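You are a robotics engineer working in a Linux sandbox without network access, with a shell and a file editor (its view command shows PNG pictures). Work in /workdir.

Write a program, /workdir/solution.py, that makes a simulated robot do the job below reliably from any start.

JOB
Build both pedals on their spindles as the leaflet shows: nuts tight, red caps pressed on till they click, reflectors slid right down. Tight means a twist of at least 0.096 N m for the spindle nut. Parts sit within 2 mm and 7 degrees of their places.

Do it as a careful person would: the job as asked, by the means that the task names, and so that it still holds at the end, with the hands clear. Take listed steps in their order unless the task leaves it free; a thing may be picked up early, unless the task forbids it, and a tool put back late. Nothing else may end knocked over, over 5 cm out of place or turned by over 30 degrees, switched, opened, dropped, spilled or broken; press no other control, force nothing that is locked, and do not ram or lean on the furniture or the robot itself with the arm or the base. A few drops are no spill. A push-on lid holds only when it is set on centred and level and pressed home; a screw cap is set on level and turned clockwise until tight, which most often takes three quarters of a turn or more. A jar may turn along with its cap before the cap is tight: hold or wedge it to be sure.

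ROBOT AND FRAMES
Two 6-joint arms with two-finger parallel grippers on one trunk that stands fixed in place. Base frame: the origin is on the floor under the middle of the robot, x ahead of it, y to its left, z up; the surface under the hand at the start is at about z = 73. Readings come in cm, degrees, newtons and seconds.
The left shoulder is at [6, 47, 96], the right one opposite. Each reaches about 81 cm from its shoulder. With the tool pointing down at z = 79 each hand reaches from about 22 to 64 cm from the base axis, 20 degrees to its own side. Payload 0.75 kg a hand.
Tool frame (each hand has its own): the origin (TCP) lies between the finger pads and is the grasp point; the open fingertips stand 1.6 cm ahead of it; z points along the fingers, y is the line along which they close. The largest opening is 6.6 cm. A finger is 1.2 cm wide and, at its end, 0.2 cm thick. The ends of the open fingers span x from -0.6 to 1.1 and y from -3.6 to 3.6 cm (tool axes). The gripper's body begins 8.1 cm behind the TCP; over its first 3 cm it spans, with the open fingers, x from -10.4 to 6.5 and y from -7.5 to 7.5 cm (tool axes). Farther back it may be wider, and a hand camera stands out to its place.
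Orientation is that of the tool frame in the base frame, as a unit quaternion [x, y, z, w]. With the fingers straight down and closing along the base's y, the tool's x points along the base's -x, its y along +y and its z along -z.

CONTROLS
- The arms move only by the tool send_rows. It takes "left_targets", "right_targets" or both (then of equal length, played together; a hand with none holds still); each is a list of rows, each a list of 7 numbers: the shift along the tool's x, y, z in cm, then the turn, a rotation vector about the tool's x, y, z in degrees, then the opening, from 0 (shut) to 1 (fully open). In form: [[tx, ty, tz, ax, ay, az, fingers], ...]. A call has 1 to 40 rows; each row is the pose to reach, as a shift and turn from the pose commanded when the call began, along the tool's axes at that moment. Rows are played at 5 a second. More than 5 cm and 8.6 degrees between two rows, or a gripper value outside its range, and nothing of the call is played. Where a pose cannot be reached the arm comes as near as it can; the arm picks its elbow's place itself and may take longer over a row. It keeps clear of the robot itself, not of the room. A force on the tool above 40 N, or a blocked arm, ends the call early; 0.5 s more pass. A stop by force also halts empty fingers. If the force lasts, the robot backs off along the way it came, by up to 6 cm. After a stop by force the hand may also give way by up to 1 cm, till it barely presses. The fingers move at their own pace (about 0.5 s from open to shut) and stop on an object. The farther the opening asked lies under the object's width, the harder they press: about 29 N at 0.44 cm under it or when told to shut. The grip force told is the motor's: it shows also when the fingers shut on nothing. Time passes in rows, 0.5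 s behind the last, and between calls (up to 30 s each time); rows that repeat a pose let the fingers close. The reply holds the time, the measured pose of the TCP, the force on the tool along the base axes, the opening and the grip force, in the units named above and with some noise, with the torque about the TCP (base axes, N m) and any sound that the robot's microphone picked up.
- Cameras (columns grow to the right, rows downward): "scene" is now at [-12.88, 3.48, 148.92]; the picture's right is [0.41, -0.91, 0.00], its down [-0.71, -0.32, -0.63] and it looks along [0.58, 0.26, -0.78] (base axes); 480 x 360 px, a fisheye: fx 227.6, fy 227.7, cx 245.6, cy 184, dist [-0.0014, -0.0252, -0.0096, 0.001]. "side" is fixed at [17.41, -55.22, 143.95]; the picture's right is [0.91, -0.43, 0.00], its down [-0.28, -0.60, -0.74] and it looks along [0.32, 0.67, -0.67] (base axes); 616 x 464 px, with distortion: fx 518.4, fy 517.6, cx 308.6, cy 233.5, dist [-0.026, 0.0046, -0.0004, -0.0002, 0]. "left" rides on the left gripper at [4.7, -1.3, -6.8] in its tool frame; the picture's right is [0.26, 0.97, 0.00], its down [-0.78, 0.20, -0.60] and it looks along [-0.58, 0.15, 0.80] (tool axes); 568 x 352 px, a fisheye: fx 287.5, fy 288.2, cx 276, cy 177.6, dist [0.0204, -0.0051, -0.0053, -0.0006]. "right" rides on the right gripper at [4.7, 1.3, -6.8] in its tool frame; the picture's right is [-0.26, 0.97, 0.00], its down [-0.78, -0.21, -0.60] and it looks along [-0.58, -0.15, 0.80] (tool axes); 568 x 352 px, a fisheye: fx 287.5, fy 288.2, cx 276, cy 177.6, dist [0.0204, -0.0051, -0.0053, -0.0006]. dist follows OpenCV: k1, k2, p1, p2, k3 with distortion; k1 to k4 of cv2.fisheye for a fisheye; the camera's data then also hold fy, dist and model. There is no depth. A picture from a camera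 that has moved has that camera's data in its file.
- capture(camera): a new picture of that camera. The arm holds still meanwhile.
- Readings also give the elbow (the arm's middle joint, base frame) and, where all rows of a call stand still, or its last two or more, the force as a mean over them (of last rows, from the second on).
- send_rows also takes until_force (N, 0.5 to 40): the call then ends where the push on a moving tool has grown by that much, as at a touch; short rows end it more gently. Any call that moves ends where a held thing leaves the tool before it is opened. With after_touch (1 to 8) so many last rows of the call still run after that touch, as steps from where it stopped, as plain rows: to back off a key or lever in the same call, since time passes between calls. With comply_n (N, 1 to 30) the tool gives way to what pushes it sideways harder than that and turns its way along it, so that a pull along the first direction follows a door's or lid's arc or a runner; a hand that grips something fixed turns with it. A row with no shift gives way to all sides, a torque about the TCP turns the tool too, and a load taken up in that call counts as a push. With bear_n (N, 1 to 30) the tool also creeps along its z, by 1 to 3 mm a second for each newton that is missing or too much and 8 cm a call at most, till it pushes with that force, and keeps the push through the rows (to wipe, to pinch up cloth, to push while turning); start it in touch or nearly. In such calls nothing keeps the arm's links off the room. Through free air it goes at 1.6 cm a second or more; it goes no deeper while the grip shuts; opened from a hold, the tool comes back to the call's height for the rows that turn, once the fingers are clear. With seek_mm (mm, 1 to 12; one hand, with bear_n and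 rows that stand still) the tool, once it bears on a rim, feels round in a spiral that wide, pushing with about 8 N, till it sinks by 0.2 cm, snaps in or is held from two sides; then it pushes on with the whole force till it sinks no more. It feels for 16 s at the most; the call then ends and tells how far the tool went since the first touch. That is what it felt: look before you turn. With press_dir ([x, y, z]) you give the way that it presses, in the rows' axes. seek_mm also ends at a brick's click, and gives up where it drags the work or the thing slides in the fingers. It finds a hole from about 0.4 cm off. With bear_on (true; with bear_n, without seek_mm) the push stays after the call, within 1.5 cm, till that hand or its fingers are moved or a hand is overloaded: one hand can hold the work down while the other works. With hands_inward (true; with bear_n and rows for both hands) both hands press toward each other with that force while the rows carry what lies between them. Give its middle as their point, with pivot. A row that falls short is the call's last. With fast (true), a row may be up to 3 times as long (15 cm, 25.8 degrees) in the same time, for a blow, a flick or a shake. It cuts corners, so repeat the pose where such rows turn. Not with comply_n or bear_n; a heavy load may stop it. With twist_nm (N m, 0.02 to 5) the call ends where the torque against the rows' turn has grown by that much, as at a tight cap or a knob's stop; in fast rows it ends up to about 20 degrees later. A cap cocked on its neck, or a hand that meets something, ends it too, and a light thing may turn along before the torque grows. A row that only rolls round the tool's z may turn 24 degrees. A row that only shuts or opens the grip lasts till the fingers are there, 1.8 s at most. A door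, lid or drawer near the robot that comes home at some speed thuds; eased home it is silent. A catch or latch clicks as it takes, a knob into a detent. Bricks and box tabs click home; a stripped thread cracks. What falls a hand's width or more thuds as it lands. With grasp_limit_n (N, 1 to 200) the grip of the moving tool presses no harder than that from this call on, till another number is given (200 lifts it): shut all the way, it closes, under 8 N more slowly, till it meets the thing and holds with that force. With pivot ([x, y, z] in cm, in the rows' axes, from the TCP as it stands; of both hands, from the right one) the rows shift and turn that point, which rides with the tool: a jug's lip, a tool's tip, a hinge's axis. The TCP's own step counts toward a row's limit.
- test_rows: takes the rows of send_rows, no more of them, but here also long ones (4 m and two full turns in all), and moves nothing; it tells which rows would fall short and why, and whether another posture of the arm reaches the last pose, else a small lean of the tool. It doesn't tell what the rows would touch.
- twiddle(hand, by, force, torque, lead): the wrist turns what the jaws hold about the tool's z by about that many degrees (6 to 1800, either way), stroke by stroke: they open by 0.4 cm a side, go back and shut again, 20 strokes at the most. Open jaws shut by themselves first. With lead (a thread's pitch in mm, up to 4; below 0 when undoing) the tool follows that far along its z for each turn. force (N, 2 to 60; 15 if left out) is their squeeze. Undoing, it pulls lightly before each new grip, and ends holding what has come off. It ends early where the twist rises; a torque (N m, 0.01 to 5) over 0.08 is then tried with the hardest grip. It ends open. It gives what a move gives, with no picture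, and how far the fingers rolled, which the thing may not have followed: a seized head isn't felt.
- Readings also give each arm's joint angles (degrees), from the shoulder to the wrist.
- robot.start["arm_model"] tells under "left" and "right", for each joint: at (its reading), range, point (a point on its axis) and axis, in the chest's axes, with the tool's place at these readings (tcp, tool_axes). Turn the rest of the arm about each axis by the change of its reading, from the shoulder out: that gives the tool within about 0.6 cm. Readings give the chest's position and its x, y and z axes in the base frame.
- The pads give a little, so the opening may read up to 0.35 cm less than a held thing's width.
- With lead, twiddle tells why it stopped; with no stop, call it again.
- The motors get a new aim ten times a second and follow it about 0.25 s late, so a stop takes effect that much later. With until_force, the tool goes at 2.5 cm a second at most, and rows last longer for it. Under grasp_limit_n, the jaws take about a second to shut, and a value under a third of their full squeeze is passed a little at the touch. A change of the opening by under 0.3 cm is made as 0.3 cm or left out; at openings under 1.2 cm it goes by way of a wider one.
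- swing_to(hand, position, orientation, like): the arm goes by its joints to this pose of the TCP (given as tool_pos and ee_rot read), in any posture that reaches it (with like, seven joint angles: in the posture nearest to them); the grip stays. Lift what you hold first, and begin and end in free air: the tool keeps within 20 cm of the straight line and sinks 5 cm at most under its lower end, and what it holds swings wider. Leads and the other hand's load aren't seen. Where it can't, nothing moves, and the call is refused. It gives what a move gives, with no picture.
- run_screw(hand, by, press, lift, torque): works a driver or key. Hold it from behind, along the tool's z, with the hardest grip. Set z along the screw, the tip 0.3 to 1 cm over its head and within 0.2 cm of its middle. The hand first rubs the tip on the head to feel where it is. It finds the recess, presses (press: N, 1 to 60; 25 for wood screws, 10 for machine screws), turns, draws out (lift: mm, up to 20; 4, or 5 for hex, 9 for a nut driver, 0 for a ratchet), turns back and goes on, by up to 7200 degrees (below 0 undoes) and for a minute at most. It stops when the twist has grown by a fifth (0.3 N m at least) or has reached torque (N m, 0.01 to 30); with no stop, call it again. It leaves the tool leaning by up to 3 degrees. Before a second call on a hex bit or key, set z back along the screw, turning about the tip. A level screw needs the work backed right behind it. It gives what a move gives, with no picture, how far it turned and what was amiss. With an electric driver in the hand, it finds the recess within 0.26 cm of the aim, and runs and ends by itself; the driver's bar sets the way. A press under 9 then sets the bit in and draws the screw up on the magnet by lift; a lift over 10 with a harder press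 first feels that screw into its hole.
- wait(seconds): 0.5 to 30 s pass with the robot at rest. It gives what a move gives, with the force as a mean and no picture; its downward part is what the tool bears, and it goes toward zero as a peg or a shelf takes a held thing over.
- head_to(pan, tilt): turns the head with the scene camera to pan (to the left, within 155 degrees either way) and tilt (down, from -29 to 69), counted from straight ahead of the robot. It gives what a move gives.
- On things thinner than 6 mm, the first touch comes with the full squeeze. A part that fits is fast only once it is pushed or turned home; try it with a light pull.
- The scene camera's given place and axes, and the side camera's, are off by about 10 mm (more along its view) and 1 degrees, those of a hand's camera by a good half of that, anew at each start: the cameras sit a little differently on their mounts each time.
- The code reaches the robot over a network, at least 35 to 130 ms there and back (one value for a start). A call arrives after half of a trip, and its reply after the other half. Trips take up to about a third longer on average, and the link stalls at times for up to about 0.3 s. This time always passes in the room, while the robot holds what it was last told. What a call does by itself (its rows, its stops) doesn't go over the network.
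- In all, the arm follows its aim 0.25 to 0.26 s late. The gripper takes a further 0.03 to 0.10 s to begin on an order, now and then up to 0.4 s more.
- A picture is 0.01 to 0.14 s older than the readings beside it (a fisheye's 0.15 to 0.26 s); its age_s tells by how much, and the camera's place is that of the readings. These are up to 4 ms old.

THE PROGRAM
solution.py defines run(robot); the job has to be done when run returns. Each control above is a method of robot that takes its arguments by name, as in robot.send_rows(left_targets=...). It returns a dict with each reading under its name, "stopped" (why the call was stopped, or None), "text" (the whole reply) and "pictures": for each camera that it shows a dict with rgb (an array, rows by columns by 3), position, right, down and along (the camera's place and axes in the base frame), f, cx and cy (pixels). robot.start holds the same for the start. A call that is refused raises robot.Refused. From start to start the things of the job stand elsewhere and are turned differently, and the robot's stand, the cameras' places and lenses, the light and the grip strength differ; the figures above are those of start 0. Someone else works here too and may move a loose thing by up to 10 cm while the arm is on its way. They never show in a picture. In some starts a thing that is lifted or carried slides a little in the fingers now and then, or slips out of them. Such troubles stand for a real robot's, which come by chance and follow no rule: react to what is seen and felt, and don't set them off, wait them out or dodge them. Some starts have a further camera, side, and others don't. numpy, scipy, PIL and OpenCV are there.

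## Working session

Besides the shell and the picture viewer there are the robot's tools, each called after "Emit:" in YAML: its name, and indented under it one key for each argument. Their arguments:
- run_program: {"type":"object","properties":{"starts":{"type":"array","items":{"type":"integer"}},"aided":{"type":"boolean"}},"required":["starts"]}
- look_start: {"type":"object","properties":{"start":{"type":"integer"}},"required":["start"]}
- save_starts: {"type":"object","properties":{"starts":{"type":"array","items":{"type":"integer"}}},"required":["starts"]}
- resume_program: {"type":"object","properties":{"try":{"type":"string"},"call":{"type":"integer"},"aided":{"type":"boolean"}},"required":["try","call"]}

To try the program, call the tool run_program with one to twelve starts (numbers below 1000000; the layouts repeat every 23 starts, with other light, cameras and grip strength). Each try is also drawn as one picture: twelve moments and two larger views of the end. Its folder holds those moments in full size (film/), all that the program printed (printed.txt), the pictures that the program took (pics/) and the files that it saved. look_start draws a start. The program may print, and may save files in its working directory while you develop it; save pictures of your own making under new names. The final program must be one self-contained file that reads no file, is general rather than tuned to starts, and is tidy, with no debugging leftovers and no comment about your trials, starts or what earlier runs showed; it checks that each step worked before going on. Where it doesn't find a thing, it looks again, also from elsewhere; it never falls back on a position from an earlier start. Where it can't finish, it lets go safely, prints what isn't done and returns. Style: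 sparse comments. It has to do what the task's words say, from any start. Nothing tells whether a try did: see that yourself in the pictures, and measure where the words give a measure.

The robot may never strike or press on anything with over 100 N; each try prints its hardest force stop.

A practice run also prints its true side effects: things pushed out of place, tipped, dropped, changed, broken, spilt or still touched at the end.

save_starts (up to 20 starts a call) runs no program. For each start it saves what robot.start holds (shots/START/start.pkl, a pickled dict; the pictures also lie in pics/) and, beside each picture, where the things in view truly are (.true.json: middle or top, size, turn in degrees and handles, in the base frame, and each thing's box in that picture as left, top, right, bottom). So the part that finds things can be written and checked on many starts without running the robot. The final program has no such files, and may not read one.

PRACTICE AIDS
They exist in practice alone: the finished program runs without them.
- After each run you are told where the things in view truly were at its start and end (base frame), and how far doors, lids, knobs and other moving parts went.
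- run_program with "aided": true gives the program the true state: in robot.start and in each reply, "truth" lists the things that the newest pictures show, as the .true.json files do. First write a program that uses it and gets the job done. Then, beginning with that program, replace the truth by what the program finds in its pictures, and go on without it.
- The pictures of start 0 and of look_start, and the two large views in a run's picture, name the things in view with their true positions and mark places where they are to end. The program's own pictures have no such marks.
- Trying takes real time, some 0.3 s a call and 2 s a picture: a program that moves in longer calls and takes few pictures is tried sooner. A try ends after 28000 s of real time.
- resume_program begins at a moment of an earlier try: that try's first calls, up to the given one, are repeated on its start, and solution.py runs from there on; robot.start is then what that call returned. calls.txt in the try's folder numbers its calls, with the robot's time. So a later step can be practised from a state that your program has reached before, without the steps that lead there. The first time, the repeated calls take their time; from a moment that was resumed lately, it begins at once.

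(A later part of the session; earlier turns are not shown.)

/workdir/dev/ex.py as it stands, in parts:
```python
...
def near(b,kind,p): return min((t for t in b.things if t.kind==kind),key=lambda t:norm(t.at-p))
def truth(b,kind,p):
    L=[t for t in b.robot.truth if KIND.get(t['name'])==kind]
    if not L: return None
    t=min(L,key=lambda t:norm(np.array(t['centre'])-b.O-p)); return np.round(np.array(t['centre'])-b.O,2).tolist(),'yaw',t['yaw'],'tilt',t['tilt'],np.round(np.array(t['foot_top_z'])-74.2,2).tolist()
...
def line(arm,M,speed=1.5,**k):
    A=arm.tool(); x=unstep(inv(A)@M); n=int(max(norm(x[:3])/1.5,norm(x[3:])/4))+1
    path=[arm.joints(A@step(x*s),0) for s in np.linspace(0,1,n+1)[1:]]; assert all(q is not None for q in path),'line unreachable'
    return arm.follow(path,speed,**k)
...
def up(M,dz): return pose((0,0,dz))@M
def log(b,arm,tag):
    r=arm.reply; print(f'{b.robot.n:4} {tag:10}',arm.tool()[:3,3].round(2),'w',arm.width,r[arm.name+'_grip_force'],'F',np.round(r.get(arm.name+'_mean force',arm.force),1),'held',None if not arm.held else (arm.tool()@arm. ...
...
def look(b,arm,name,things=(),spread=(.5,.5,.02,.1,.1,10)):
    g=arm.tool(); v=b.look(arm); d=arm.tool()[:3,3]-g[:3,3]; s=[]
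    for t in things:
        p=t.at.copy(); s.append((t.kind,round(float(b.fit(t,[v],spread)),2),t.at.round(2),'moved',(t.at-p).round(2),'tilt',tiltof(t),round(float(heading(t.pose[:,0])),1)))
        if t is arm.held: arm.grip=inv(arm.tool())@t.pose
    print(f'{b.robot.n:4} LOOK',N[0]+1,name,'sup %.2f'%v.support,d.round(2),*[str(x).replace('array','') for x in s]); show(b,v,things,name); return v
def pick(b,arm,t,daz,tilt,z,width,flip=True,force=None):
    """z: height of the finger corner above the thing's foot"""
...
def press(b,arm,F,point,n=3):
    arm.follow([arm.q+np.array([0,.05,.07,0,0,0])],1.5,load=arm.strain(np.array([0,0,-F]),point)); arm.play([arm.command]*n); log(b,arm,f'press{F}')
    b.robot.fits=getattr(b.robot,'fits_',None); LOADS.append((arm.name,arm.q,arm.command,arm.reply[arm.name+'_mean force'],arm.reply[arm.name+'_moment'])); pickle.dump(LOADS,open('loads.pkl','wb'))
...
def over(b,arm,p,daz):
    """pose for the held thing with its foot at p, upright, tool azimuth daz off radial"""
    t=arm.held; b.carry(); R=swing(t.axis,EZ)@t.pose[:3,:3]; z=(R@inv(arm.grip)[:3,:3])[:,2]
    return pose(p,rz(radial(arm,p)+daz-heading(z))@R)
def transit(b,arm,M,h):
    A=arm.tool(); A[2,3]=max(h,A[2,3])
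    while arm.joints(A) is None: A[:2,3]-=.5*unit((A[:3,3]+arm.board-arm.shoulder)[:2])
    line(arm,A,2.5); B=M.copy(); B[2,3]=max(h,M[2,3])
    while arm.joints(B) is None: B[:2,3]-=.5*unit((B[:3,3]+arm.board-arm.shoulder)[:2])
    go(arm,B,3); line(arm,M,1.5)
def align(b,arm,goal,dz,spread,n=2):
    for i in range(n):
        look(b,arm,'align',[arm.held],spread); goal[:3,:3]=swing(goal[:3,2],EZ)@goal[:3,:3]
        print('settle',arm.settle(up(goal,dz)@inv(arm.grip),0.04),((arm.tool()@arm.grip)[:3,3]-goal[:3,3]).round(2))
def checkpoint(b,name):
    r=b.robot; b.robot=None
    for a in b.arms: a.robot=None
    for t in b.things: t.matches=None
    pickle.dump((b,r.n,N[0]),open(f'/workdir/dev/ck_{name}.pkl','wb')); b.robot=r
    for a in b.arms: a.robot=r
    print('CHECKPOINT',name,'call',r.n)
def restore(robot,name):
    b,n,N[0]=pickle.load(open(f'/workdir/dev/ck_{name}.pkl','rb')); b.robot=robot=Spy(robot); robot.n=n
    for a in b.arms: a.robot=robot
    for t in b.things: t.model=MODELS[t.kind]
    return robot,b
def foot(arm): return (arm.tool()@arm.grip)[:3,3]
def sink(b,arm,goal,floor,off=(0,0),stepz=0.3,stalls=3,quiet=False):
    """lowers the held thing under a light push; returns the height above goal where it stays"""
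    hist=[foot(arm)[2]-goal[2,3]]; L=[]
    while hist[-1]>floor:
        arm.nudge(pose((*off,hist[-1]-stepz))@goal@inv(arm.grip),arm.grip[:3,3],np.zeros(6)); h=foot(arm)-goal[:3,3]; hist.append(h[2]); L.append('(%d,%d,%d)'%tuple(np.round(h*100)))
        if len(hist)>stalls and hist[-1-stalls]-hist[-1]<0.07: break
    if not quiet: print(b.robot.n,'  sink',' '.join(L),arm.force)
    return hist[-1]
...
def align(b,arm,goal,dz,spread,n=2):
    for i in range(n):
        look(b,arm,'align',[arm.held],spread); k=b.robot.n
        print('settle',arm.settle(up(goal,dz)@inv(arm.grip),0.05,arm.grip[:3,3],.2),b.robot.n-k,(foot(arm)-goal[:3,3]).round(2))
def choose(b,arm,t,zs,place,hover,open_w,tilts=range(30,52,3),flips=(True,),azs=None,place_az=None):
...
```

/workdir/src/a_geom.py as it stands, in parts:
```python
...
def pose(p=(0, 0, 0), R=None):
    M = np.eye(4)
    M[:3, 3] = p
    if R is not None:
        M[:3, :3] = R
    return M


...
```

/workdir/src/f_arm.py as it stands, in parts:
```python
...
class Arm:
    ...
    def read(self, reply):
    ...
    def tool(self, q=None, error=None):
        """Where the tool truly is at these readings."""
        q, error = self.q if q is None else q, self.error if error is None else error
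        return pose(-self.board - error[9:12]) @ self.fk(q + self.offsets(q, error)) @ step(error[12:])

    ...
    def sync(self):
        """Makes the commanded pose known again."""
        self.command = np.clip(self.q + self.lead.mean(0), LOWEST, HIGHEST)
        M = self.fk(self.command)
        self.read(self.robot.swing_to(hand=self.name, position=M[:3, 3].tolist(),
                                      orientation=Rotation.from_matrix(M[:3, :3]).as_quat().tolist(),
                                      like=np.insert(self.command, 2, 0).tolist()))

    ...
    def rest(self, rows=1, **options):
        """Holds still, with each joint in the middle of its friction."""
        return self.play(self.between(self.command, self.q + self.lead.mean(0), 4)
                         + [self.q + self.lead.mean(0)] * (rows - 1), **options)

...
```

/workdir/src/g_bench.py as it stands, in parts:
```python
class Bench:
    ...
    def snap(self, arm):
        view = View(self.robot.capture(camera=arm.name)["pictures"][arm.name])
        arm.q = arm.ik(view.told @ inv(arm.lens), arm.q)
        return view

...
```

```bash
cd /workdir; cat dev/lib.py dev/ex.py solution.py; cat dev/mont.py; tail -30 runs/014_start0/calls.txt | cut -c1-200
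```

```text
import glob,pickle,sys,time
for _f in sorted(glob.glob('/workdir/src/*.py')): exec(compile(open(_f).read(),_f,'exec'))
np.set_printoptions(precision=3,suppress=True,linewidth=200)
def rpose(r,h): return pose(r[h+'_tool_pos'],Rotation.from_quat(r[h+'_ee_rot']).as_matrix())
# helpers for aided experiments
from lib import *
from pm import draw,sheet,wire,around
KIND={'pedal body':'body','pedal bearing':'bearing','spindle nut':'nut','dust cap':'cap','amber reflector':'reflector'}
class Spy:
    def __init__(s,robot): s.r=robot; s.start=robot.start; s.Refused=robot.Refused; s.truth=robot.start.get('truth'); s.n=0
    def __getattr__(s,name):
        def f(**k):
            r=getattr(s.r,name)(**k); s.n+=1
            if 'truth' in r: s.truth=r['truth']
            t=r.get('text','')
            extra=[l for l in t.split('\n') if l and not l.startswith(('time','left_','right_','chest','head')) and 'joints allow' not in l]
            if extra and name!='capture': print('   #',s.n,name,extra)
            return r
        return f
def setup(robot):
    robot=Spy(robot); b=Bench(robot); tr=robot.start['truth']
    y0=np.mean([t['centre'][1] for t in tr if t['name']=='pedal bearing']); b.O=np.array([58.5,y0,74.2])
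    for a in b.arms: a.board=b.O
    for t in tr:
        if t['name'] in KIND:
            k=KIND[t['name']]; R=rz(t['yaw'])@rx(t['tilt']); th=b.add(k,pose(np.array(t['centre'])-b.O-R[:,2]*HEIGHT[k]/2,R))
            if k in('bearing','reflector'): b.steady.append(th)
    return robot,b
def near(b,kind,p): return min((t for t in b.things if t.kind==kind),key=lambda t:norm(t.at-p))
def truth(b,kind,p):
    L=[t for t in b.robot.truth if KIND.get(t['name'])==kind]
    if not L: return None
    t=min(L,key=lambda t:norm(np.array(t['centre'])-b.O-p)); return np.round(np.array(t['centre'])-b.O,2).tolist(),'yaw',t['yaw'],'tilt',t['tilt'],np.round(np.array(t['foot_top_z'])-74.2,2).tolist()
def radial(arm,p): return heading(np.asarray(p)+arm.board-arm.shoulder)
def go(arm,M,speed=4):
    q=arm.joints(M); assert q is not None,('unreachable',M[:3,3]); return arm.follow([q],speed)
def line(arm,M,speed=1.5,**k):
    A=arm.tool(); x=unstep(inv(A)@M); n=int(max(norm(x[:3])/1.5,norm(x[3:])/4))+1
    path=[arm.joints(A@step(x*s),0) for s in np.linspace(0,1,n+1)[1:]]; assert all(q is not None for q in path),'line unreachable'
    return arm.follow(path,speed,**k)
N=[0]
def show(b,v,extra=(),name=None,s=2):
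    N[0]+=1; cv2.imwrite(f'v{N[0]:03d}_{name or ""}.png',draw(v,list(v.matches)+[m for t in extra for m in t.matches if m.view is v],s))
    pickle.dump((v.rgb.astype(np.uint8),v.pose,v.hidden,[(t.kind,t.pose) for t in b.things]),open(f'v{N[0]:03d}.pkl','wb'))
def reachable(arm,p,daz,flip=True,tilts=range(20,60),also=()):
    for tilt in tilts:
        R=aim(radial(arm,p)+daz,tilt,flip)
        if all(arm.joints(pose(np.add(p,d),R)) is not None for d in ((0,0,0),)+tuple(also)): return tilt
def low(R): return min((R@[x,0,1.6])[2] for x in (-0.05,0.95))
def corner(R):
    c=min((R@[x,0,1.6] for x in (-0.05,0.95)),key=lambda v:v[2]); return c
def up(M,dz): return pose((0,0,dz))@M
def log(b,arm,tag):
    r=arm.reply; print(f'{b.robot.n:4} {tag:10}',arm.tool()[:3,3].round(2),'w',arm.width,r[arm.name+'_grip_force'],'F',np.round(r.get(arm.name+'_mean force',arm.force),1),'held',None if not arm.held else (arm.tool()@arm.grip)[:3,3].round(2))
def tiltof(t): return (t.axis[:2]/DEG).round(1)
def look(b,arm,name,things=(),spread=(.5,.5,.02,.1,.1,10)):
    g=arm.tool(); v=b.look(arm); d=arm.tool()[:3,3]-g[:3,3]; s=[]
    for t in things:
        p=t.at.copy(); s.append((t.kind,round(float(b.fit(t,[v],spread)),2),t.at.round(2),'moved',(t.at-p).round(2),'tilt',tiltof(t),round(float(heading(t.pose[:,0])),1)))
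        if t is arm.held: arm.grip=inv(arm.tool())@t.pose
    print(f'{b.robot.n:4} LOOK',N[0]+1,name,'sup %.2f'%v.support,d.round(2),*[str(x).replace('array','') for x in s]); show(b,v,things,name); return v
def pick(b,arm,t,daz,tilt,z,width,flip=True,force=None):
    """z: height of the finger corner above the thing's foot"""
    def G():
        R=aim(radial(arm,t.at)+daz,tilt,flip); return pose(t.at+[0,0,z]-corner(R),R)
    if t in b.steady: b.steady.remove(t)
    hz=max(arm.tool()[2,3],15); A=arm.tool(); A[2,3]=hz
    if arm.joints(A) is not None: line(arm,A,3)
    arm.opening=width/OPENING; B=G(); B[2,3]=max(15,B[2,3]+5)
    while arm.joints(B) is None: B[:2,3]-=unit((B[:3,3]+arm.board-arm.shoulder)[:2])
    go(arm,B); top=HEIGHT[t.kind]-z
    line(arm,up(G(),top+2.5),2); look(b,arm,'pre',[t]); line(arm,up(G(),0.6),1); look(b,arm,'pre2',[t]); print('settle',arm.settle(G(),0.07)); log(b,arm,'at')
    arm.jaws(0,grasp_limit_n=force or 200); log(b,arm,'shut'); arm.held=t; arm.grip=inv(arm.tool())@t.pose
    look(b,arm,'shut',[t],(.2,.2,.03,1,1,3))
def lower(b,arm,goal,z0,z1,stepz=0.25,tag='down'):
    """goal: pose of the held thing; lowers it from z0 to z1 above that"""
    for dz in np.linspace(z0,z1,int(abs(z0-z1)/stepz+.5)+1)[1:]:
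        arm.follow([arm.joints(up(goal,dz)@inv(arm.grip),0)],1.5,load=np.zeros(6)); h=(arm.tool()@arm.grip)[:3,3]-goal[:3,3]
        print(f'   {tag} {dz:.2f}',h.round(2),arm.force,arm.width)
        if h[2]-dz>0.45: return False
    return True
def press(b,arm,F,point,n=3):
    arm.follow([arm.q+np.array([0,.05,.07,0,0,0])],1.5,load=arm.strain(np.array([0,0,-F]),point)); arm.play([arm.command]*n); log(b,arm,f'press{F}')
    b.robot.fits=getattr(b.robot,'fits_',None); LOADS.append((arm.name,arm.q,arm.command,arm.reply[arm.name+'_mean force'],arm.reply[arm.name+'_moment'])); pickle.dump(LOADS,open('loads.pkl','wb'))
LOADS=[]
def release(b,arm,width,rise=3):
    arm.jaws(width); arm.held=None; line(arm,up(arm.tool(),rise),1.5)
def over(b,arm,p,daz):
    """pose for the held thing with its foot at p, upright, tool azimuth daz off radial"""
    t=arm.held; b.carry(); R=swing(t.axis,EZ)@t.pose[:3,:3]; z=(R@inv(arm.grip)[:3,:3])[:,2]
    return pose(p,rz(radial(arm,p)+daz-heading(z))@R)
def transit(b,arm,M,h):
    A=arm.tool(); A[2,3]=max(h,A[2,3])
    while arm.joints(A) is None: A[:2,3]-=.5*unit((A[:3,3]+arm.board-arm.shoulder)[:2])
    line(arm,A,2.5); B=M.copy(); B[2,3]=max(h,M[2,3])
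    while arm.joints(B) is None: B[:2,3]-=.5*unit((B[:3,3]+arm.board-arm.shoulder)[:2])
    go(arm,B,3); line(arm,M,1.5)
def align(b,arm,goal,dz,spread,n=2):
    for i in range(n):
        look(b,arm,'align',[arm.held],spread); goal[:3,:3]=swing(goal[:3,2],EZ)@goal[:3,:3]
        print('settle',arm.settle(up(goal,dz)@inv(arm.grip),0.04),((arm.tool()@arm.grip)[:3,3]-goal[:3,3]).round(2))
def checkpoint(b,name):
    r=b.robot; b.robot=None
    for a in b.arms: a.robot=None
    for t in b.things: t.matches=None
    pickle.dump((b,r.n,N[0]),open(f'/workdir/dev/ck_{name}.pkl','wb')); b.robot=r
    for a in b.arms: a.robot=r
    print('CHECKPOINT',name,'call',r.n)
def restore(robot,name):
    b,n,N[0]=pickle.load(open(f'/workdir/dev/ck_{name}.pkl','rb')); b.robot=robot=Spy(robot); robot.n=n
    for a in b.arms: a.robot=robot
    for t in b.things: t.model=MODELS[t.kind]
    return robot,b
def foot(arm): return (arm.tool()@arm.grip)[:3,3]
def sink(b,arm,goal,floor,off=(0,0),stepz=0.3,stalls=3,quiet=False):
    """lowers the held thing under a light push; returns the height above goal where it stays"""
    hist=[foot(arm)[2]-goal[2,3]]; L=[]
    while hist[-1]>floor:
        arm.nudge(pose((*off,hist[-1]-stepz))@goal@inv(arm.grip),arm.grip[:3,3],np.zeros(6)); h=foot(arm)-goal[:3,3]; hist.append(h[2]); L.append('(%d,%d,%d)'%tuple(np.round(h*100)))
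        if len(hist)>stalls and hist[-1-stalls]-hist[-1]<0.07: break
    if not quiet: print(b.robot.n,'  sink',' '.join(L),arm.force)
    return hist[-1]
PAT=[(0,0),(0,0)]+[tuple(r*rz(a)[:2,0]) for r,a0 in ((.08,0),(.15,30)) for a in a0+np.array([0,180,60,240,120,300])]
def peck(b,arm,goal,floor,n=14,stepz=.3):
    for off in PAT[:n]:
        h=sink(b,arm,goal,floor,off,stepz)
        if h<=floor: return True
        nxt=PAT[min(PAT.index(off)+1,len(PAT)-1)]
        arm.settle(pose((*nxt,h+.35))@goal@inv(arm.grip),.05,arm.grip[:3,3],.2,5)
    return False
def align(b,arm,goal,dz,spread,n=2):
    for i in range(n):
        look(b,arm,'align',[arm.held],spread); k=b.robot.n
        print('settle',arm.settle(up(goal,dz)@inv(arm.grip),0.05,arm.grip[:3,3],.2),b.robot.n-k,(foot(arm)-goal[:3,3]).round(2))
def choose(b,arm,t,zs,place,hover,open_w,tilts=range(30,52,3),flips=(True,),azs=None,place_az=None):
    best=(np.inf,)
    others=[o for o in b.things if o is not t]
    for tilt,flip in itertools.product(tilts,flips):
        r=radial(arm,t.at); o=[]
        for az in azs if azs is not None else r+np.arange(-60,61,5):
            M=pose(t.at)@pinch(zs,az,tilt,flip); o.append((effort(arm,[M,up(M,3)]),M))
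        c1,G=best_clear(o,others,[open_w],[0,2])
        if G is None: continue
        r=radial(arm,place); o=[]
        for az in place_az if place_az is not None else r+np.arange(-60,61,5):
            M=pose(place)@pinch(zs,az,tilt,flip); o.append((effort(arm,[M,up(M,hover)]),M))
        c2,Pl=min(o,key=lambda o:o[0])
        c=c1+1.5*c2+((tilt-36)/12)**2
        if c<best[0]: best=(c,tilt,flip,heading(G[:3,2])-radial(arm,t.at),heading(Pl[:3,2])-radial(arm,place))
    print('plan',np.round(best,1)); return best[1:]
import sys; sys.path.insert(0,'/workdir/dev')
from ex import *
def run(robot):
    robot,b=restore(robot,'body0'); arm=b.arms[1]; S=np.array([0,-SPINDLE_Y,0])
    body=near(b,'body',S); body.pose=pose(S+[0,0,SEAT],rz(28))
    t=near(b,'bearing',(-3,-16.5,1)); tilt,flip,d1,d2=choose(b,arm,t,.15,S+[0,0,9],3,3.6)
    pick(b,arm,t,d1,tilt,0.15,3.6)
    line(arm,up(arm.tool(),3),1.5); look(b,arm,'lifted',[t],(.1,.1,.05,1,1,2)); print(truth(b,'bearing',t.at))
    goal=over(b,arm,S+[0,0,9.0],d2)
    transit(b,arm,up(goal,2.6)@inv(arm.grip),14); align(b,arm,goal,2.3,(.05,.05,.02,1,1,2)); print(truth(b,'bearing',t.at))
    print(peck(b,arm,goal,1.3)); print(peck(b,arm,goal,0.1,3,.25)); look(b,arm,'down',[t],(.1,.1,.1,2,2,2)); print(truth(b,'bearing',t.at))
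    release(b,arm,3.6,2); look(b,arm,'released',[t],(.2,.2,.5,2,2,5)); print(truth(b,'bearing',t.at))
    checkpoint(b,'bearing0')
    p=S+[0,0,12.5]
    for daz,tl,flip in ((-15,42,False),):
        go(arm,pose(p+[0,0,2],aim(radial(arm,p)+daz,tl,flip)),2); look(b,arm,'side')
import sys, cv2, numpy as np
# usage: mont.py out scale cols files... ; file may carry :x0,y0,x1,y1
out, sc, cols = sys.argv[1], float(sys.argv[2]), int(sys.argv[3])
ims=[]
for a in sys.argv[4:]:
    f,*c=a.split(':'); im=cv2.imread(f)
    if c:
        x0,y0,x1,y1=map(int,c[0].split(',')); im=im[y0:y1,x0:x1]
    im=cv2.resize(im,None,fx=sc,fy=sc,interpolation=cv2.INTER_CUBIC if sc>1 else cv2.INTER_AREA)
    cv2.putText(im,f.split('/')[-1][:-4],(4,14),0,0.45,(0,255,255),1)
    ims.append(im)
H=max(i.shape[0] for i in ims);W=max(i.shape[1] for i in ims)
rows=(len(ims)+cols-1)//cols
M=np.zeros((rows*H,cols*W,3),np.uint8)
for k,i in enumerate(ims): M[k//cols*H:k//cols*H+i.shape[0],k%cols*W:k%cols*W+i.shape[1]]=i
cv2.imwrite(out,M)
253 256.9 s send_rows
254 257.7 s send_rows
255 258.6 s send_rows
256 259.4 s send_rows
257 260.2 s send_rows
258 261.1 s send_rows
259 261.9 s send_rows
260 262.8 s send_rows
261 263.6 s send_rows
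262 264.4 s send_rows
263 265.3 s send_rows
264 266.1 s send_rows
265 266.9 s send_rows
266 267.8 s send_rows
267 268.6 s send_rows
268 269.5 s send_rows
269 270.5 s send_rows
270 271.6 s send_rows
271 272.4 s send_rows
272 273.2 s send_rows
273 274.1 s send_rows
274 274.2 s capture
275 275.6 s send_rows
276 276.8 s send_rows
277 277.6 s send_rows
278 277.8 s capture
279 286.5 s send_rows
280 288.6 s send_rows
281 289.4 s send_rows
282 289.5 s capture
```

View /workdir/start0/pics/000_side.png

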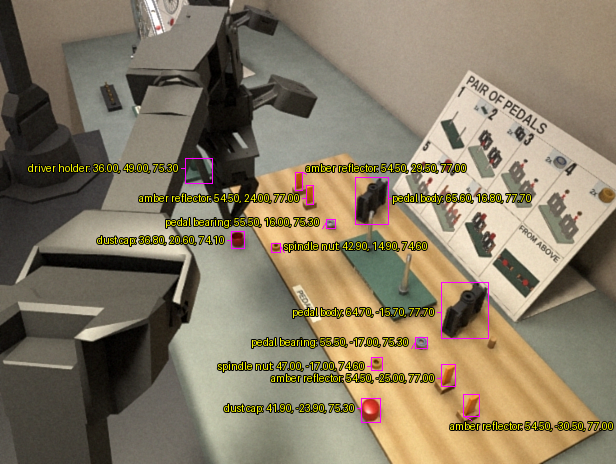

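```bash
cd /workdir; cat > solution.py <<'EOF'
import sys; sys.path.insert(0,'/workdir/dev')
from ex import *
def run(robot):
    robot,b=restore(robot,'body0'); arm=b.arms[1]; S=np.array([0,-SPINDLE_Y,0])
    body=near(b,'body',S); body.pose=pose(S+[0,0,SEAT],rz(28))
    t=near(b,'bearing',(-3,-16.5,1)); tilt,flip,d1,d2=choose(b,arm,t,.15,S+[0,0,9],3,3.6)
    pick(b,arm,t,d1,tilt,0.15,3.6)
    line(arm,up(arm.tool(),3),1.5); look(b,arm,'lifted',[t],(.1,.1,.05,1,1,2)); print(truth(b,'bearing',t.at))
    goal=over(b,arm,S+[0,0,9.0],d2)
    transit(b,arm,up(goal,2.6)@inv(arm.grip),14); align(b,arm,goal,2.3,(.05,.05,.02,1,1,2)); print(truth(b,'bearing',t.at))
    b.goal=goal
    checkpoint(b,'hoverb')
    print(sink(b,arm,goal,1.3)); arm.rest(); b.snap(arm); print(truth(b,'bearing',t.at))
    for F in (4,8,12,16,20,25):
        press(b,arm,F,foot(arm)); b.snap(arm); print(truth(b,'bearing',t.at))
        if foot(arm)[2]<10.2: break
    look(b,arm,'down',[t],(.1,.1,.1,2,2,2)); print(truth(b,'bearing',t.at))
    print(sink(b,arm,goal,-.3)); 
    look(b,arm,'down',[t],(.1,.1,.1,2,2,2)); print(truth(b,'bearing',t.at))
EOF
```

```text
(no output)
```

Emit:
resume_program:
  try: "011_start0"
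  call: 82
  aided: true

```text
start 0: the program ran to its end; ended at 153 s after 54 calls; force stops 0; side effects: ped bearing1 is still touched; picture: runs/015_start0/film.png
truly, at the start (base frame, cm): pedal body middle [65.6, 16.8, 77.7], turned 28.0 degrees; pedal bearing middle [55.5, 16.0, 75.3], turned -90.0 degrees; amber reflector middle [54.5, 24.0, 77.0], turned -90.0 degrees; amber reflector middle [54.5, 29.5, 77.0], turned -90.0 degrees; pedal body middle [64.7, -15.7, 77.7], turned 19.0 degrees; pedal bearing middle [55.5, -17.0, 75.3], turned -90.0 degrees; amber reflector middle [54.5, -25.0, 77.0], turned -90.0 degrees; amber reflector middle [54.5, -30.5, 77.0], turned -90.0 degrees; spindle nut middle [42.9, 14.9, 74.6], turned 28.0 degrees; dust cap middle [36.8, 20.6, 74.1], turned -153.0 degrees; spindle nut middle [47.0, -17.0, 74.6], turned -90.0 degrees; dust cap middle [41.9, -23.9, 75.3], turned -177.0 degrees; blue nipple driver middle [36.2, 49.0, 79.6], turned -90.0 degrees; rim plug middle [25.3, 47.6, 75.2], turned -90.0 degrees; driver holder middle [36.0, 49.0, 75.3], turned -90.0 degrees; rim plug middle [21.7, 47.6, 75.2], turned -90.0 degrees
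truly, at the end (base frame, cm): pedal body middle [65.6, 16.8, 77.7], turned 28.0 degrees; pedal bearing middle [55.5, 16.0, 75.3], turned -90.0 degrees; amber reflector middle [54.5, 24.0, 77.0], turned -90.0 degrees; amber reflector middle [54.5, 29.5, 77.0], turned -90.0 degrees; pedal body middle [58.5, -6.7, 80.3], turned 28.0 degrees; pedal bearing middle [58.5, -6.8, 85.0], turned -11.0 degrees; amber reflector middle [54.5, -25.0, 77.0], turned -90.0 degrees; amber reflector middle [54.5, -30.5, 77.0], turned -90.0 degrees; spindle nut middle [42.9, 14.9, 74.6], turned 28.0 degrees; dust cap middle [36.8, 20.6, 74.1], turned -153.0 degrees; spindle nut middle [47.0, -17.0, 74.6], turned -90.0 degrees; dust cap middle [41.9, -23.9, 75.3], turned -177.0 degrees; pedal holder middle [58.5, -0.5, 79.6], turned -90.0 degrees; pedal parts board middle [56.5, -0.5, 74.7], turned -90.0 degrees; pedal leaflet middle [83.8, 1.3, 86.3], turned -91.0 degrees; blue nipple driver middle [36.2, 49.0, 79.6], turned -90.0 degrees
3, -16.69,   0.8 ]), 'moved', ([-0.03, -0.19,  0.  ]), 'tilt', ([-0., -0.]), -90.0)
  90 LOOK 13 pre2 sup 0.64 [ 0.01  0.16 -0.18] ('bearing', 0.99, ([ -3.01, -16.54,   0.79]), 'moved', ([ 0.02,  0.16, -0.01]), 'tilt', ([0., 0.]), -90.0)
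settle True
  92 at         [ -3.83 -16.21   2.4 ] w 3.6 0.0 F [-4.5 -4.4  0.5] held None
  93 shut       [ -3.74 -16.1    2.53] w 1.78 29.2 F [-3.7 -4.5  0.2] held None
  95 LOOK 14 shut sup 0.66 [0.07 0.06 0.14] ('bearing', 0.98, ([ -2.8 , -16.38,   0.95]), 'moved', ([0.14, 0.09, 0.01]), 'tilt', ([-0.3, -0.2]), -90.2)
  98 LOOK 15 lifted sup 0.60 [-0.06 -0.11 -0.02] ('bearing', 0.96, ([ -2.76, -16.28,   4.09]), 'moved', ([-0.  , -0.  ,  0.01]), 'tilt', ([-0.7, -0.7]), -90.4)
([-2.8, -16.3, 4.5], 'yaw', -90.0, 'tilt', 1, [4.2, 4.9])
 104 LOOK 16 align sup 0.90 [ 0.07 -0.18 -0.05] ('bearing', 0.96, ([ 0.17, -6.4 , 11.5 ]), 'moved', ([0., 0., 0.]), 'tilt', ([-0.3,  0. ]), -8.0)
settle True 2 [-0.05 -0.01  2.35]
 108 LOOK 17 align sup 0.90 [-0.   -0.07 -0.02] ('bearing', 0.93, ([-0.05, -6.28, 11.34]), 'moved', ([-0.,  0.,  0.]), 'tilt', ([ 0.2, -0.2]), -8.1)
settle True 1 [0.01 0.03 2.42]
([0.1, -6.2, 11.8], 'yaw', -8.0, 'tilt', 0, [11.5, 12.1])
CHECKPOINT hoverb call 109
115   sink (-2,0,197) (11,1,179) (3,4,155) (3,2,155) (3,3,155) (4,3,156) [-5.4 -3.7  7. ]
1.5570286197003487
([0.1, -6.2, 11.0], 'yaw', -8.0, 'tilt', 0, [10.7, 11.3])
 119 press4     [-0.44 -6.97 12.29] w 1.78 29.1 F [7.  5.4 3. ] held [ 0.03 -6.18 10.57]
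([0.1, -6.2, 11.0], 'yaw', -7.0, 'tilt', 1, [10.7, 11.3])
 122 press8     [-0.53 -6.95 12.23] w 1.78 29.3 F [2.3 4.  4.5] held [-0.05 -6.17 10.51]
([0.0, -6.2, 10.9], 'yaw', -7.0, 'tilt', 1, [10.6, 11.2])
 125 press12    [-0.63 -7.04 12.02] w 1.76 28.8 F [14.5 11.2 10.1] held [-0.14 -6.29 10.29]
([-0.1, -6.3, 10.8], 'yaw', -8.0, 'tilt', 15, [10.2, 11.4])
 128 press16    [-0.76 -7.32 11.74] w 1.76 29.0 F [10.7  9.1 10.1] held [-0.27 -6.62  9.99]
([-0.1, -6.3, 10.8], 'yaw', -9.0, 'tilt', 20, [10.1, 11.5])
 131 LOOK 18 down sup 0.88 [-0.02  0.04  0.  ] ('bearing', 0.93, ([-0.12, -6.36, 10.08]), 'moved', ([0.13, 0.32, 0.1 ]), 'tilt', ([-1.1,  3.8]), -5.0)
([-0.1, -6.3, 10.8], 'yaw', -9.0, 'tilt', 20, [10.1, 11.5])
134   sink (-11,-3,109) (-7,-3,105) (-7,-3,105) [-18.7 -14.3   6.1]
1.0538624933485856
 136 LOOK 19 down sup 0.92 [-0.01 -0.06  0.  ] ('bearing', 0.83, ([-0.08, -6.28, 10.1 ]), 'moved', ([-0.  ,  0.  ,  0.04]), 'tilt', ([-0.6, -0.3]), -7.5)
([0.0, -6.3, 10.8], 'yaw', -11.0, 'tilt', 21, [10.0, 11.5])
```

```bash
cd /workdir; ls runs/015_start0 runs/015_start0/pics runs/014_start0 | head -80; cat dev/zoom.py; cat dev/pm.py
```

```text
runs/014_start0:
calls.txt
film
film.png
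pics
printed.txt
solution.py
v012.pkl
v012_pre.png
v013.pkl
v013_pre2.png
v014.pkl
v014_shut.png
v015.pkl
v015_lifted.png
v016.pkl
v016_align.png
v017.pkl
v017_align.png
v018.pkl
v018_down.png
v019.pkl
v019_released.png
v020.pkl
v020_side.png

runs/015_start0:
calls.txt
film
film.png
loads.pkl
pics
printed.txt
solution.py
v012.pkl
v012_pre.png
v013.pkl
v013_pre2.png
v014.pkl
v014_shut.png
v015.pkl
v015_lifted.png
v016.pkl
v016_align.png
v017.pkl
v017_align.png
v018.pkl
v018_down.png
v019.pkl
v019_down.png

runs/015_start0/pics:
098_right.json
098_right.png
104_right.json
104_right.png
107_right.json
107_right.png
113_right.json
113_right.png
116_right.json
116_right.png
124_right.json
124_right.png
129_right.json
129_right.png
139_right.json
139_right.png
142_right.json
142_right.png
145_right.json
145_right.png
149_right.json
149_right.png
152_right.json
152_right.png
154_right.json
154_right.png
159_right.json
159_right.png
import sys,cv2,numpy as np
# zoom.py out scale gamma cols file:x0,y0,x1,y1 ...   (with pixel grid ticks)
out,s,gam,cols=sys.argv[1],float(sys.argv[2]),float(sys.argv[3]),int(sys.argv[4]); ims=[]
for a in sys.argv[5:]:
    f,c=a.split(':'); x0,y0,x1,y1=map(int,c.split(','))
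    im=(255*(cv2.imread(f)[y0:y1,x0:x1]/255.)**gam).astype(np.uint8)
    im=cv2.resize(im,None,fx=s,fy=s,interpolation=cv2.INTER_CUBIC)
    st=20 if s>=2 else 40
    for x in range((x0//st+1)*st,x1,st):
        for y in range((y0//st+1)*st,y1,st): cv2.circle(im,(int((x-x0+.5)*s),int((y-y0+.5)*s)),1,(255,255,0),-1)
        if x%(2*st)==0: cv2.putText(im,str(x),(int((x-x0)*s)-12,12),0,.4,(255,0,0),1)
    for y in range((y0//st+1)*st,y1,st): cv2.putText(im,str(y),(0,int((y-y0)*s)+4),0,.4,(255,0,0),1)
    ims.append(im)
H=max(i.shape[0] for i in ims);W=max(i.shape[1] for i in ims)
M=np.zeros(((len(ims)+cols-1)//cols*H,cols*W,3),np.uint8)
for k,i in enumerate(ims): M[k//cols*H:k//cols*H+i.shape[0],k%cols*W:k%cols*W+i.shape[1]]=i
cv2.imwrite(out,M)
from lib import *
P0=dict(hh=1.0,ys=5.25,sr=0.4,tip=10.8,hexr=0.8,hexh=1.9,colr=0.7,colh=2.2,px=7.5,py=21.0,pr=0.42,ph=2.2,bpr=0.6,
 stx=1.2,sty=0.8,sth=1.3,lx0=-17.2,lx1=-15.3,ly=3.8,hx=4.5,hy=10.5,bx0=-17.5,bx1=13.5,by=40,
 hubr=1.25,hubh=6.55,spr=1.12,barw=0.75,bt0=5.0,bt1=6.0,bb1=1.0,bb0=0.0,ex0=3.2,ex1=3.5,ex2=4.35,ew=0.95,et=6.0,eb=0.0,sw=0.75,lw=0.5,lx=4.15,wx=3.0,borer=0.45,
 rt=0.3,rw=0.7,nr=0.9,nh=0.9,ni=0.45,cr=1.3,ch=2.2,br=0.95,b1=0.84,b2=0.58,b3=0.42)
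def models(p):
    g=type('P',(),p)
    sh=[box((g.bx0,g.bx1),(-g.by,g.by),(TABLE,0),'rim',top='wood'),box((-g.hx,g.hx),(-g.hy,g.hy),(0,g.hh),'slate',top='green'),box((g.lx0,g.lx1),(-g.ly,g.ly),(0,0.02),'paper')]
    for s in (1,-1):
        sh+=[cylinder(0,s*g.ys,g.sr,(g.colh,9.7),'none'),cylinder(0,s*g.ys,g.sr,(9.7,g.tip),'steel'),cylinder(0,s*g.ys,g.hexr,(g.hh,g.hexh),'steel'),cylinder(0,s*g.ys,g.colr,(g.hexh,g.colh),'steel'),
             cylinder(g.px,s*g.py,g.pr,(0,g.ph),'peg'),cylinder(-3,s*16.5,g.bpr,(0,.8),'peg')]
        for y in (24.5,30): sh.append(box((-4-g.stx,-4+g.stx),(s*y-g.sty,s*y+g.sty),(0,g.sth),'peg'))
    b=[cylinder(0,0,g.hubr,(0,g.hubh),'black'),cylinder(0,0,g.spr,(g.hubh,7),'black')]
    for s in (1,-1):
        b+=[box((s*1,s*g.ex0),(-g.barw,g.barw),(g.bt0,g.bt1),'black'),box((s*1,s*g.ex0),(-g.barw,g.barw),(g.bb0,g.bb1),'black'),
            box((s*g.wx,s*g.ex1),(-g.ew,g.ew),(g.eb,g.et),'black'),box((s*g.ex1,s*g.ex2),(-g.ew,g.ew),(g.eb,g.eb+.3),'black')]
        for t in (1,-1): b+=[box((s*g.ex1,s*g.lx),(t*g.sw,t*g.ew),(g.eb,g.et),'black'),box((s*g.lx,s*g.ex2),(t*g.lw,t*g.ew),(g.eb,g.et),'black')]
    return {'jig':Model(sh),'pedal body':Model(b),'amber reflector':Model([box((-g.rt,g.rt),(-g.rw,g.rw),(0,5.6),'amber')]),
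      'spindle nut':Model([cylinder(0,0,g.nr,(0,g.nh),'brass',rings=((g.ni,'none'),))]),'dust cap':Model([cylinder(0,0,g.cr,(0,g.ch),'red')]),
      'pedal bearing':Model([cylinder(0,0,g.br,(0,.6),'none',top='shine',rings=((g.b1,'blue'),(g.b2,'shine'),(g.b3,'none')))])}
NOM={'left':pose([4.74,-1.26,-6.76],Rotation.from_matrix([[.2553,-.7752,-.577],[.9669,.205,.1525],[0,-.5967,.8024]]).as_matrix()),
     'right':pose([4.74,1.26,-6.76],Rotation.from_matrix([[-.2553,-.7752,-.577],[.9669,-.205,-.1525],[0,-.5967,.8024]]).as_matrix())}
def truth_things(truth,ms):
    y0=np.mean([t['centre'][1] for t in truth if t['name']=='pedal bearing']); O=np.array([58.5,y0,74.2]); out=[Thing('jig',ms['jig'],np.eye(4))]
    for t in truth:
        if t['name'] in ms and t['tilt'] in (0,180):
            out.append(Thing(t['name'],ms[t['name']],pose(np.array(t['centre'])-O-[0,0,t['size'][2]/2],rz(t['yaw']))))
            out[-1].pose[2,3]=t['foot_top_z'][0]-74.2
    return out,O
def track(v,things,spans,sig=(2,2,2,4,4,4)):
    P=v.pose; prior=np.diag(1/np.array(sig,float)**2)*4
    for span in spans:
        ms=[Match(v,t,things).search(span) for t in things]
        x,left=solve(np.vstack([m.camera_slopes() for m in ms]),np.concatenate([m.misses() for m in ms]),prior,unstep(inv(P)@v.pose),span)
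        v.pose=v.pose@step(x)
    return ms
def draw(v,ms,s=1):
    im=v.rgb[...,::-1].astype(np.uint8).copy(); im[cv2.morphologyEx(v.hidden.astype(np.uint8),cv2.MORPH_GRADIENT,np.ones((2,2)))>0]=(255,0,255)
    im=cv2.resize(im,None,fx=s,fy=s,interpolation=cv2.INTER_CUBIC)
    for m in ms:
        uv=v.project(apply(m.thing.pose,m.points)); e=np.full(len(uv),9.); e[m.found]=np.abs(m.misses())
        for p,a in zip(uv,e): cv2.circle(im,(int((p[0]+.5)*s),int((p[1]+.5)*s)),1,(0,255,0) if a<.8 else (255,0,0) if a>8 else (0,0,255),-1)
    return im
def sheet(ims,cols,fn='/tmp/a.png'):
    H=max(i.shape[0] for i in ims);W=max(i.shape[1] for i in ims); M=np.zeros(((len(ims)+cols-1)//cols*H,cols*W,3),np.uint8)
    for k,i in enumerate(ims): M[k//cols*H:k//cols*H+i.shape[0],k%cols*W:k%cols*W+i.shape[1]]=i
    cv2.imwrite(fn,M)

def wire(v,things,box_,s,gam=.7):
    x0,y0,x1,y1=box_; im=(255*(v.rgb[y0:y1,x0:x1,::-1]/255.)**gam).astype(np.uint8); im=cv2.resize(im,None,fx=s,fy=s,interpolation=cv2.INTER_CUBIC)
    for t in things:
        eye=v.pose[:3,3]; P=apply(t.pose,t.model.edge_points(apply(inv(t.pose),eye))[0]); d,_,_=cast(things,eye,unit(P-eye))
        for p in (v.project(P[d>norm(P-eye)-.1])+.5-[x0,y0])*s:
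            if 0<=p[0]<im.shape[1] and 0<=p[1]<im.shape[0]: cv2.circle(im,(int(p[0]),int(p[1])),1,(255,255,0),-1)
    return im
def around(v,P,r):
    u=v.project(np.array(P,float)).astype(int); u=np.clip(u,r,v.size-r); return (u[0]-r,u[1]-r,u[0]+r,u[1]+r)
```

```bash
cd /workdir; python3 dev/mont.py /tmp/a.png 1.1 2 runs/015_start0/pics/124_right.png runs/015_start0/pics/129_right.png runs/015_start0/pics/154_right.png runs/014_start0/pics/$(ls runs/014_start0/pics | grep png | tail -1)
```

```text
(no output)
```

View /tmp/a.png

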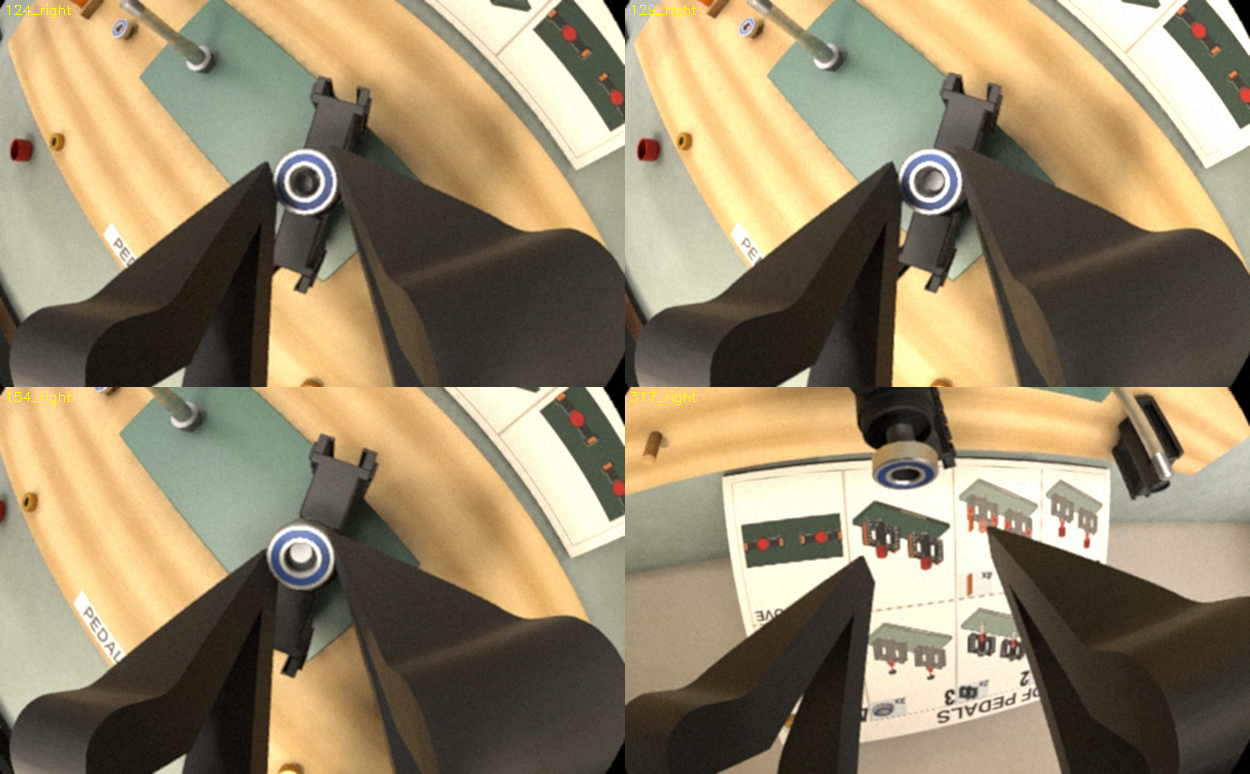

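```bash
cd /workdir; ls runs/015_start0/pics/*.png; python3 dev/zoom.py /tmp/a.png 5 0.8 3 runs/015_start0/pics/124_right.png:240,125,320,205 runs/015_start0/pics/129_right.png:240,125,320,205 runs/015_start0/pics/139_right.png:240,125,320,205 runs/015_start0/pics/142_right.png:240,125,320,205 runs/015_start0/pics/145_right.png:240,125,320,205 runs/015_start0/pics/149_right.png:240,120,320,200
```

```text
runs/015_start0/pics/098_right.png
runs/015_start0/pics/104_right.png
runs/015_start0/pics/107_right.png
runs/015_start0/pics/113_right.png
runs/015_start0/pics/116_right.png
runs/015_start0/pics/124_right.png
runs/015_start0/pics/129_right.png
runs/015_start0/pics/139_right.png
runs/015_start0/pics/142_right.png
runs/015_start0/pics/145_right.png
runs/015_start0/pics/149_right.png
runs/015_start0/pics/152_right.png
runs/015_start0/pics/154_right.png
runs/015_start0/pics/159_right.png
```

View /tmp/a.png

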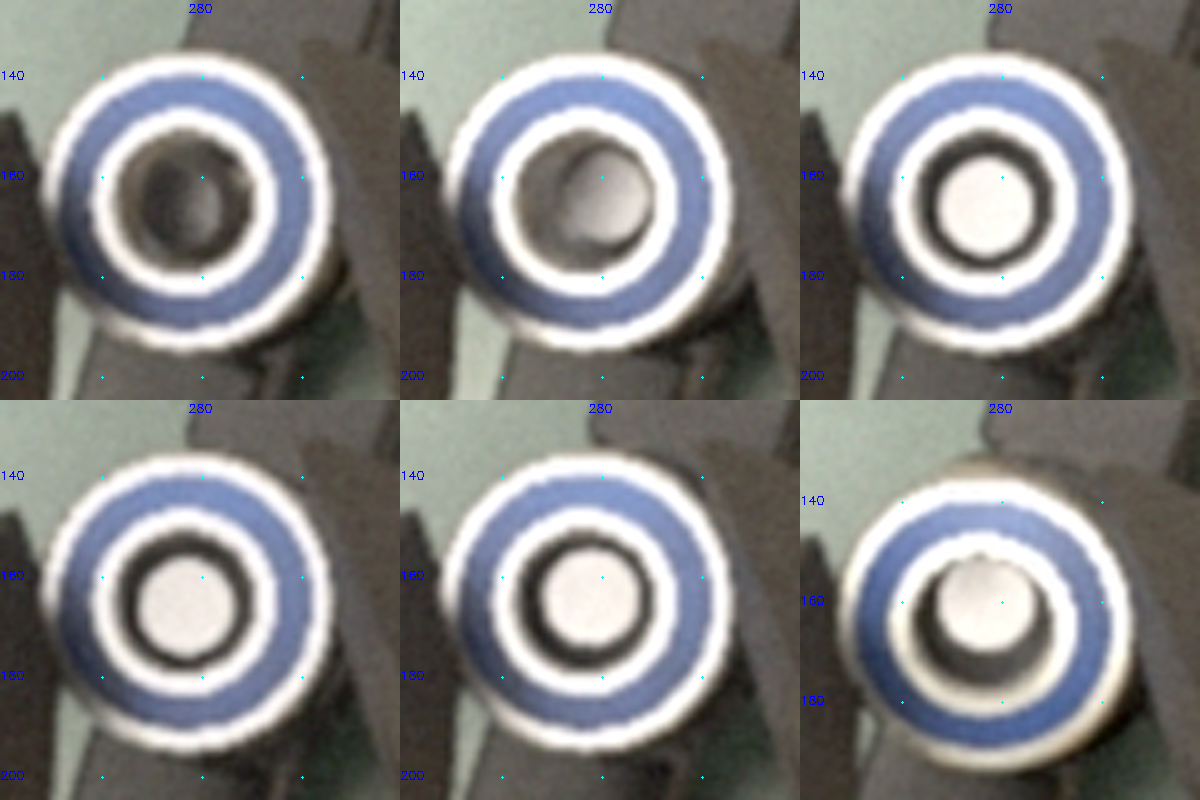

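```bash
cd /workdir; cat > solution.py <<'EOF'
import sys; sys.path.insert(0,'/workdir/dev')
from ex import *
def seek(b,arm,F,mm,n=3):
    R=arm.fk(arm.command)[:3,:3]; down=arm.tool()[:3,:3].T@[0,0,-1]
    t0=arm.reply['time']
    r=b.robot.send_rows(**{arm.name+'_targets':[[0,0,0,0,0,0,arm.opening]]*n},bear_n=F,seek_mm=mm,press_dir=down.tolist()); arm.read(r)
    print('seek',F,mm,'dt',r['time']-t0,r['stopped']); log(b,arm,'seek')
def run(robot):
    robot,b=restore(robot,'hoverb'); arm=b.arms[1]; t=arm.held; goal=b.goal
    print(sink(b,arm,goal,1.3)); arm.rest(); b.snap(arm); print(truth(b,'bearing',t.at))
    for F,mm in ((5,2),(5,2),(8,3)):
        seek(b,arm,F,mm); b.snap(arm); print(truth(b,'bearing',t.at))
        if foot(arm)[2]<10.2: break
    print(arm.reply['text'])
    arm.sync(); log(b,arm,'sync')
    look(b,arm,'down',[t],(.1,.1,.1,2,2,2)); print(truth(b,'bearing',t.at))
EOF
```

```text
(no output)
```

Emit:
resume_program:
  try: "015_start0"
  call: 109
  aided: true

```text
start 0: the program ran to its end; ended at 150 s after 12 calls; force stops 0; side effects: ped bearing1 is still touched; picture: runs/016_start0/film.png
truly, at the start (base frame, cm): pedal body middle [65.6, 16.8, 77.7], turned 28.0 degrees; pedal bearing middle [55.5, 16.0, 75.3], turned -90.0 degrees; amber reflector middle [54.5, 24.0, 77.0], turned -90.0 degrees; amber reflector middle [54.5, 29.5, 77.0], turned -90.0 degrees; pedal body middle [64.7, -15.7, 77.7], turned 19.0 degrees; pedal bearing middle [55.5, -17.0, 75.3], turned -90.0 degrees; amber reflector middle [54.5, -25.0, 77.0], turned -90.0 degrees; amber reflector middle [54.5, -30.5, 77.0], turned -90.0 degrees; spindle nut middle [42.9, 14.9, 74.6], turned 28.0 degrees; dust cap middle [36.8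, 20.6, 74.1], turned -153.0 degrees; spindle nut middle [47.0, -17.0, 74.6], turned -90.0 degrees; dust cap middle [41.9, -23.9, 75.3], turned -177.0 degrees; blue nipple driver middle [36.2, 49.0, 79.6], turned -90.0 degrees; rim plug middle [25.3, 47.6, 75.2], turned -90.0 degrees; driver holder middle [36.0, 49.0, 75.3], turned -90.0 degrees; rim plug middle [21.7, 47.6, 75.2], turned -90.0 degrees
truly, at the end (base frame, cm): pedal body middle [65.6, 16.8, 77.7], turned 28.0 degrees; pedal bearing middle [55.5, 16.0, 75.3], turned -90.0 degrees; amber reflector middle [54.5, 24.0, 77.0], turned -90.0 degrees; amber reflector middle [54.5, 29.5, 77.0], turned -90.0 degrees; pedal body middle [58.5, -6.7, 80.3], turned 28.0 degrees; pedal bearing middle [58.9, -6.2, 84.7], turned -27.0 degrees; amber reflector middle [54.5, -25.0, 77.0], turned -90.0 degrees; amber reflector middle [54.5, -30.5, 77.0], turned -90.0 degrees; spindle nut middle [42.9, 14.9, 74.6], turned 28.0 degrees; dust cap middle [36.8, 20.6, 74.1], turned -153.0 degrees; spindle nut middle [47.0, -17.0, 74.6], turned -90.0 degrees; dust cap middle [41.9, -23.9, 75.3], turned -177.0 degrees; pedal holder middle [58.5, -0.5, 79.6], turned -90.0 degrees; pedal parts board middle [56.5, -0.5, 74.7], turned -90.0 degrees; pedal leaflet middle [83.8, 1.3, 86.3], turned -91.0 degrees; blue nipple driver middle [36.2, 49.0, 79.6], turned -90.0 degrees
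114   sink (-2,0,193) (-4,0,157) (12,10,165) (4,5,156) (6,8,156) [8.2 4.3 0.6]
1.5589991358115842
([0.1, -6.2, 11.0], 'yaw', -8.0, 'tilt', 1, [10.7, 11.3])
   # 117 send_rows ['the right tool went since the first touch: [-0.03, 0.12, -0.82]', 'stopped in row 3 (right hand): it sank and bears again, or is held from two sides; the commanded pose is now the measured one']
seek 5 2 dt 10.299999999999983 stopped in row 3 (right hand): it sank and bears again, or is held from two sides; the commanded pose is now the measured one
 117 seek       [-0.08 -6.46 11.55] w 1.76 28.8 F [-0.5  0.8  6.1] held [ 0.41 -5.6   9.87]
([0.4, -5.7, 10.5], 'yaw', -27.0, 'tilt', 71, [9.2, 11.7])
time: 148.2
left_tool_pos: [36.01, 21.35, 104.84]
left_ee_rot: [0.0, 1.0, 0.005, -0.004]
left_force: [0.0, 0.6, 0.3]
left_mean force: [0.04, 0.02, 0.0]
left_moment: [0.0, 0.01, 0.01]
left_width: 6.6
left_grip_force: 0.1
left_joint angles: [40.6, 7.3, 0.0, 83.0, -0.1, 90.4, 40.5]
left_elbow: [13.39, 40.69, 125.0]
right_tool_pos: [58.37, -6.78, 85.88]
right_ee_rot: [0.819, 0.468, 0.299, -0.146]
right_force: [-3.0, -0.9, 0.2]
right_mean force: [-0.48, 0.75, 6.11]
right_moment: [0.0, -0.2, -0.07]
right_width: 1.76
right_grip_force: 28.8
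right_joint angles: [33.4, 47.4, 0.0, 63.0, 24.5, 35.3, 138.0]
right_elbow: [27.8, -32.61, 111.9]
right joints allow a turn about the tool's z of: [30.0, -310.0]
the right tool went since the first touch: [-0.03, 0.12, -0.82]
chest position: [-0.0, 0.01, 95.99]
chest axes: [[1.0, 0.0, 0.0], [0.0, 1.0, 0.0], [0.0, 0.0, 1.0]]
head pan, tilt: [24.0, 50.9]
stopped in row 3 (right hand): it sank and bears again, or is held from two sides; the commanded pose is now the measured one
 119 sync       [-0.12 -6.44 11.57] w 1.76 28.9 F [ 0.7  0.3 -0.8] held [ 0.37 -5.57  9.89]
 121 LOOK 18 down sup 0.88 [ 0.02 -0.13  0.01] ('bearing', 0.09, ([ 0.45, -5.72,  9.89]), 'moved', ([ 0.06, -0.02, -0.01]), 'tilt', ([-1.4, -1.8]), -6.5)
([0.4, -5.7, 10.5], 'yaw', -27.0, 'tilt', 71, [9.3, 11.8])
```

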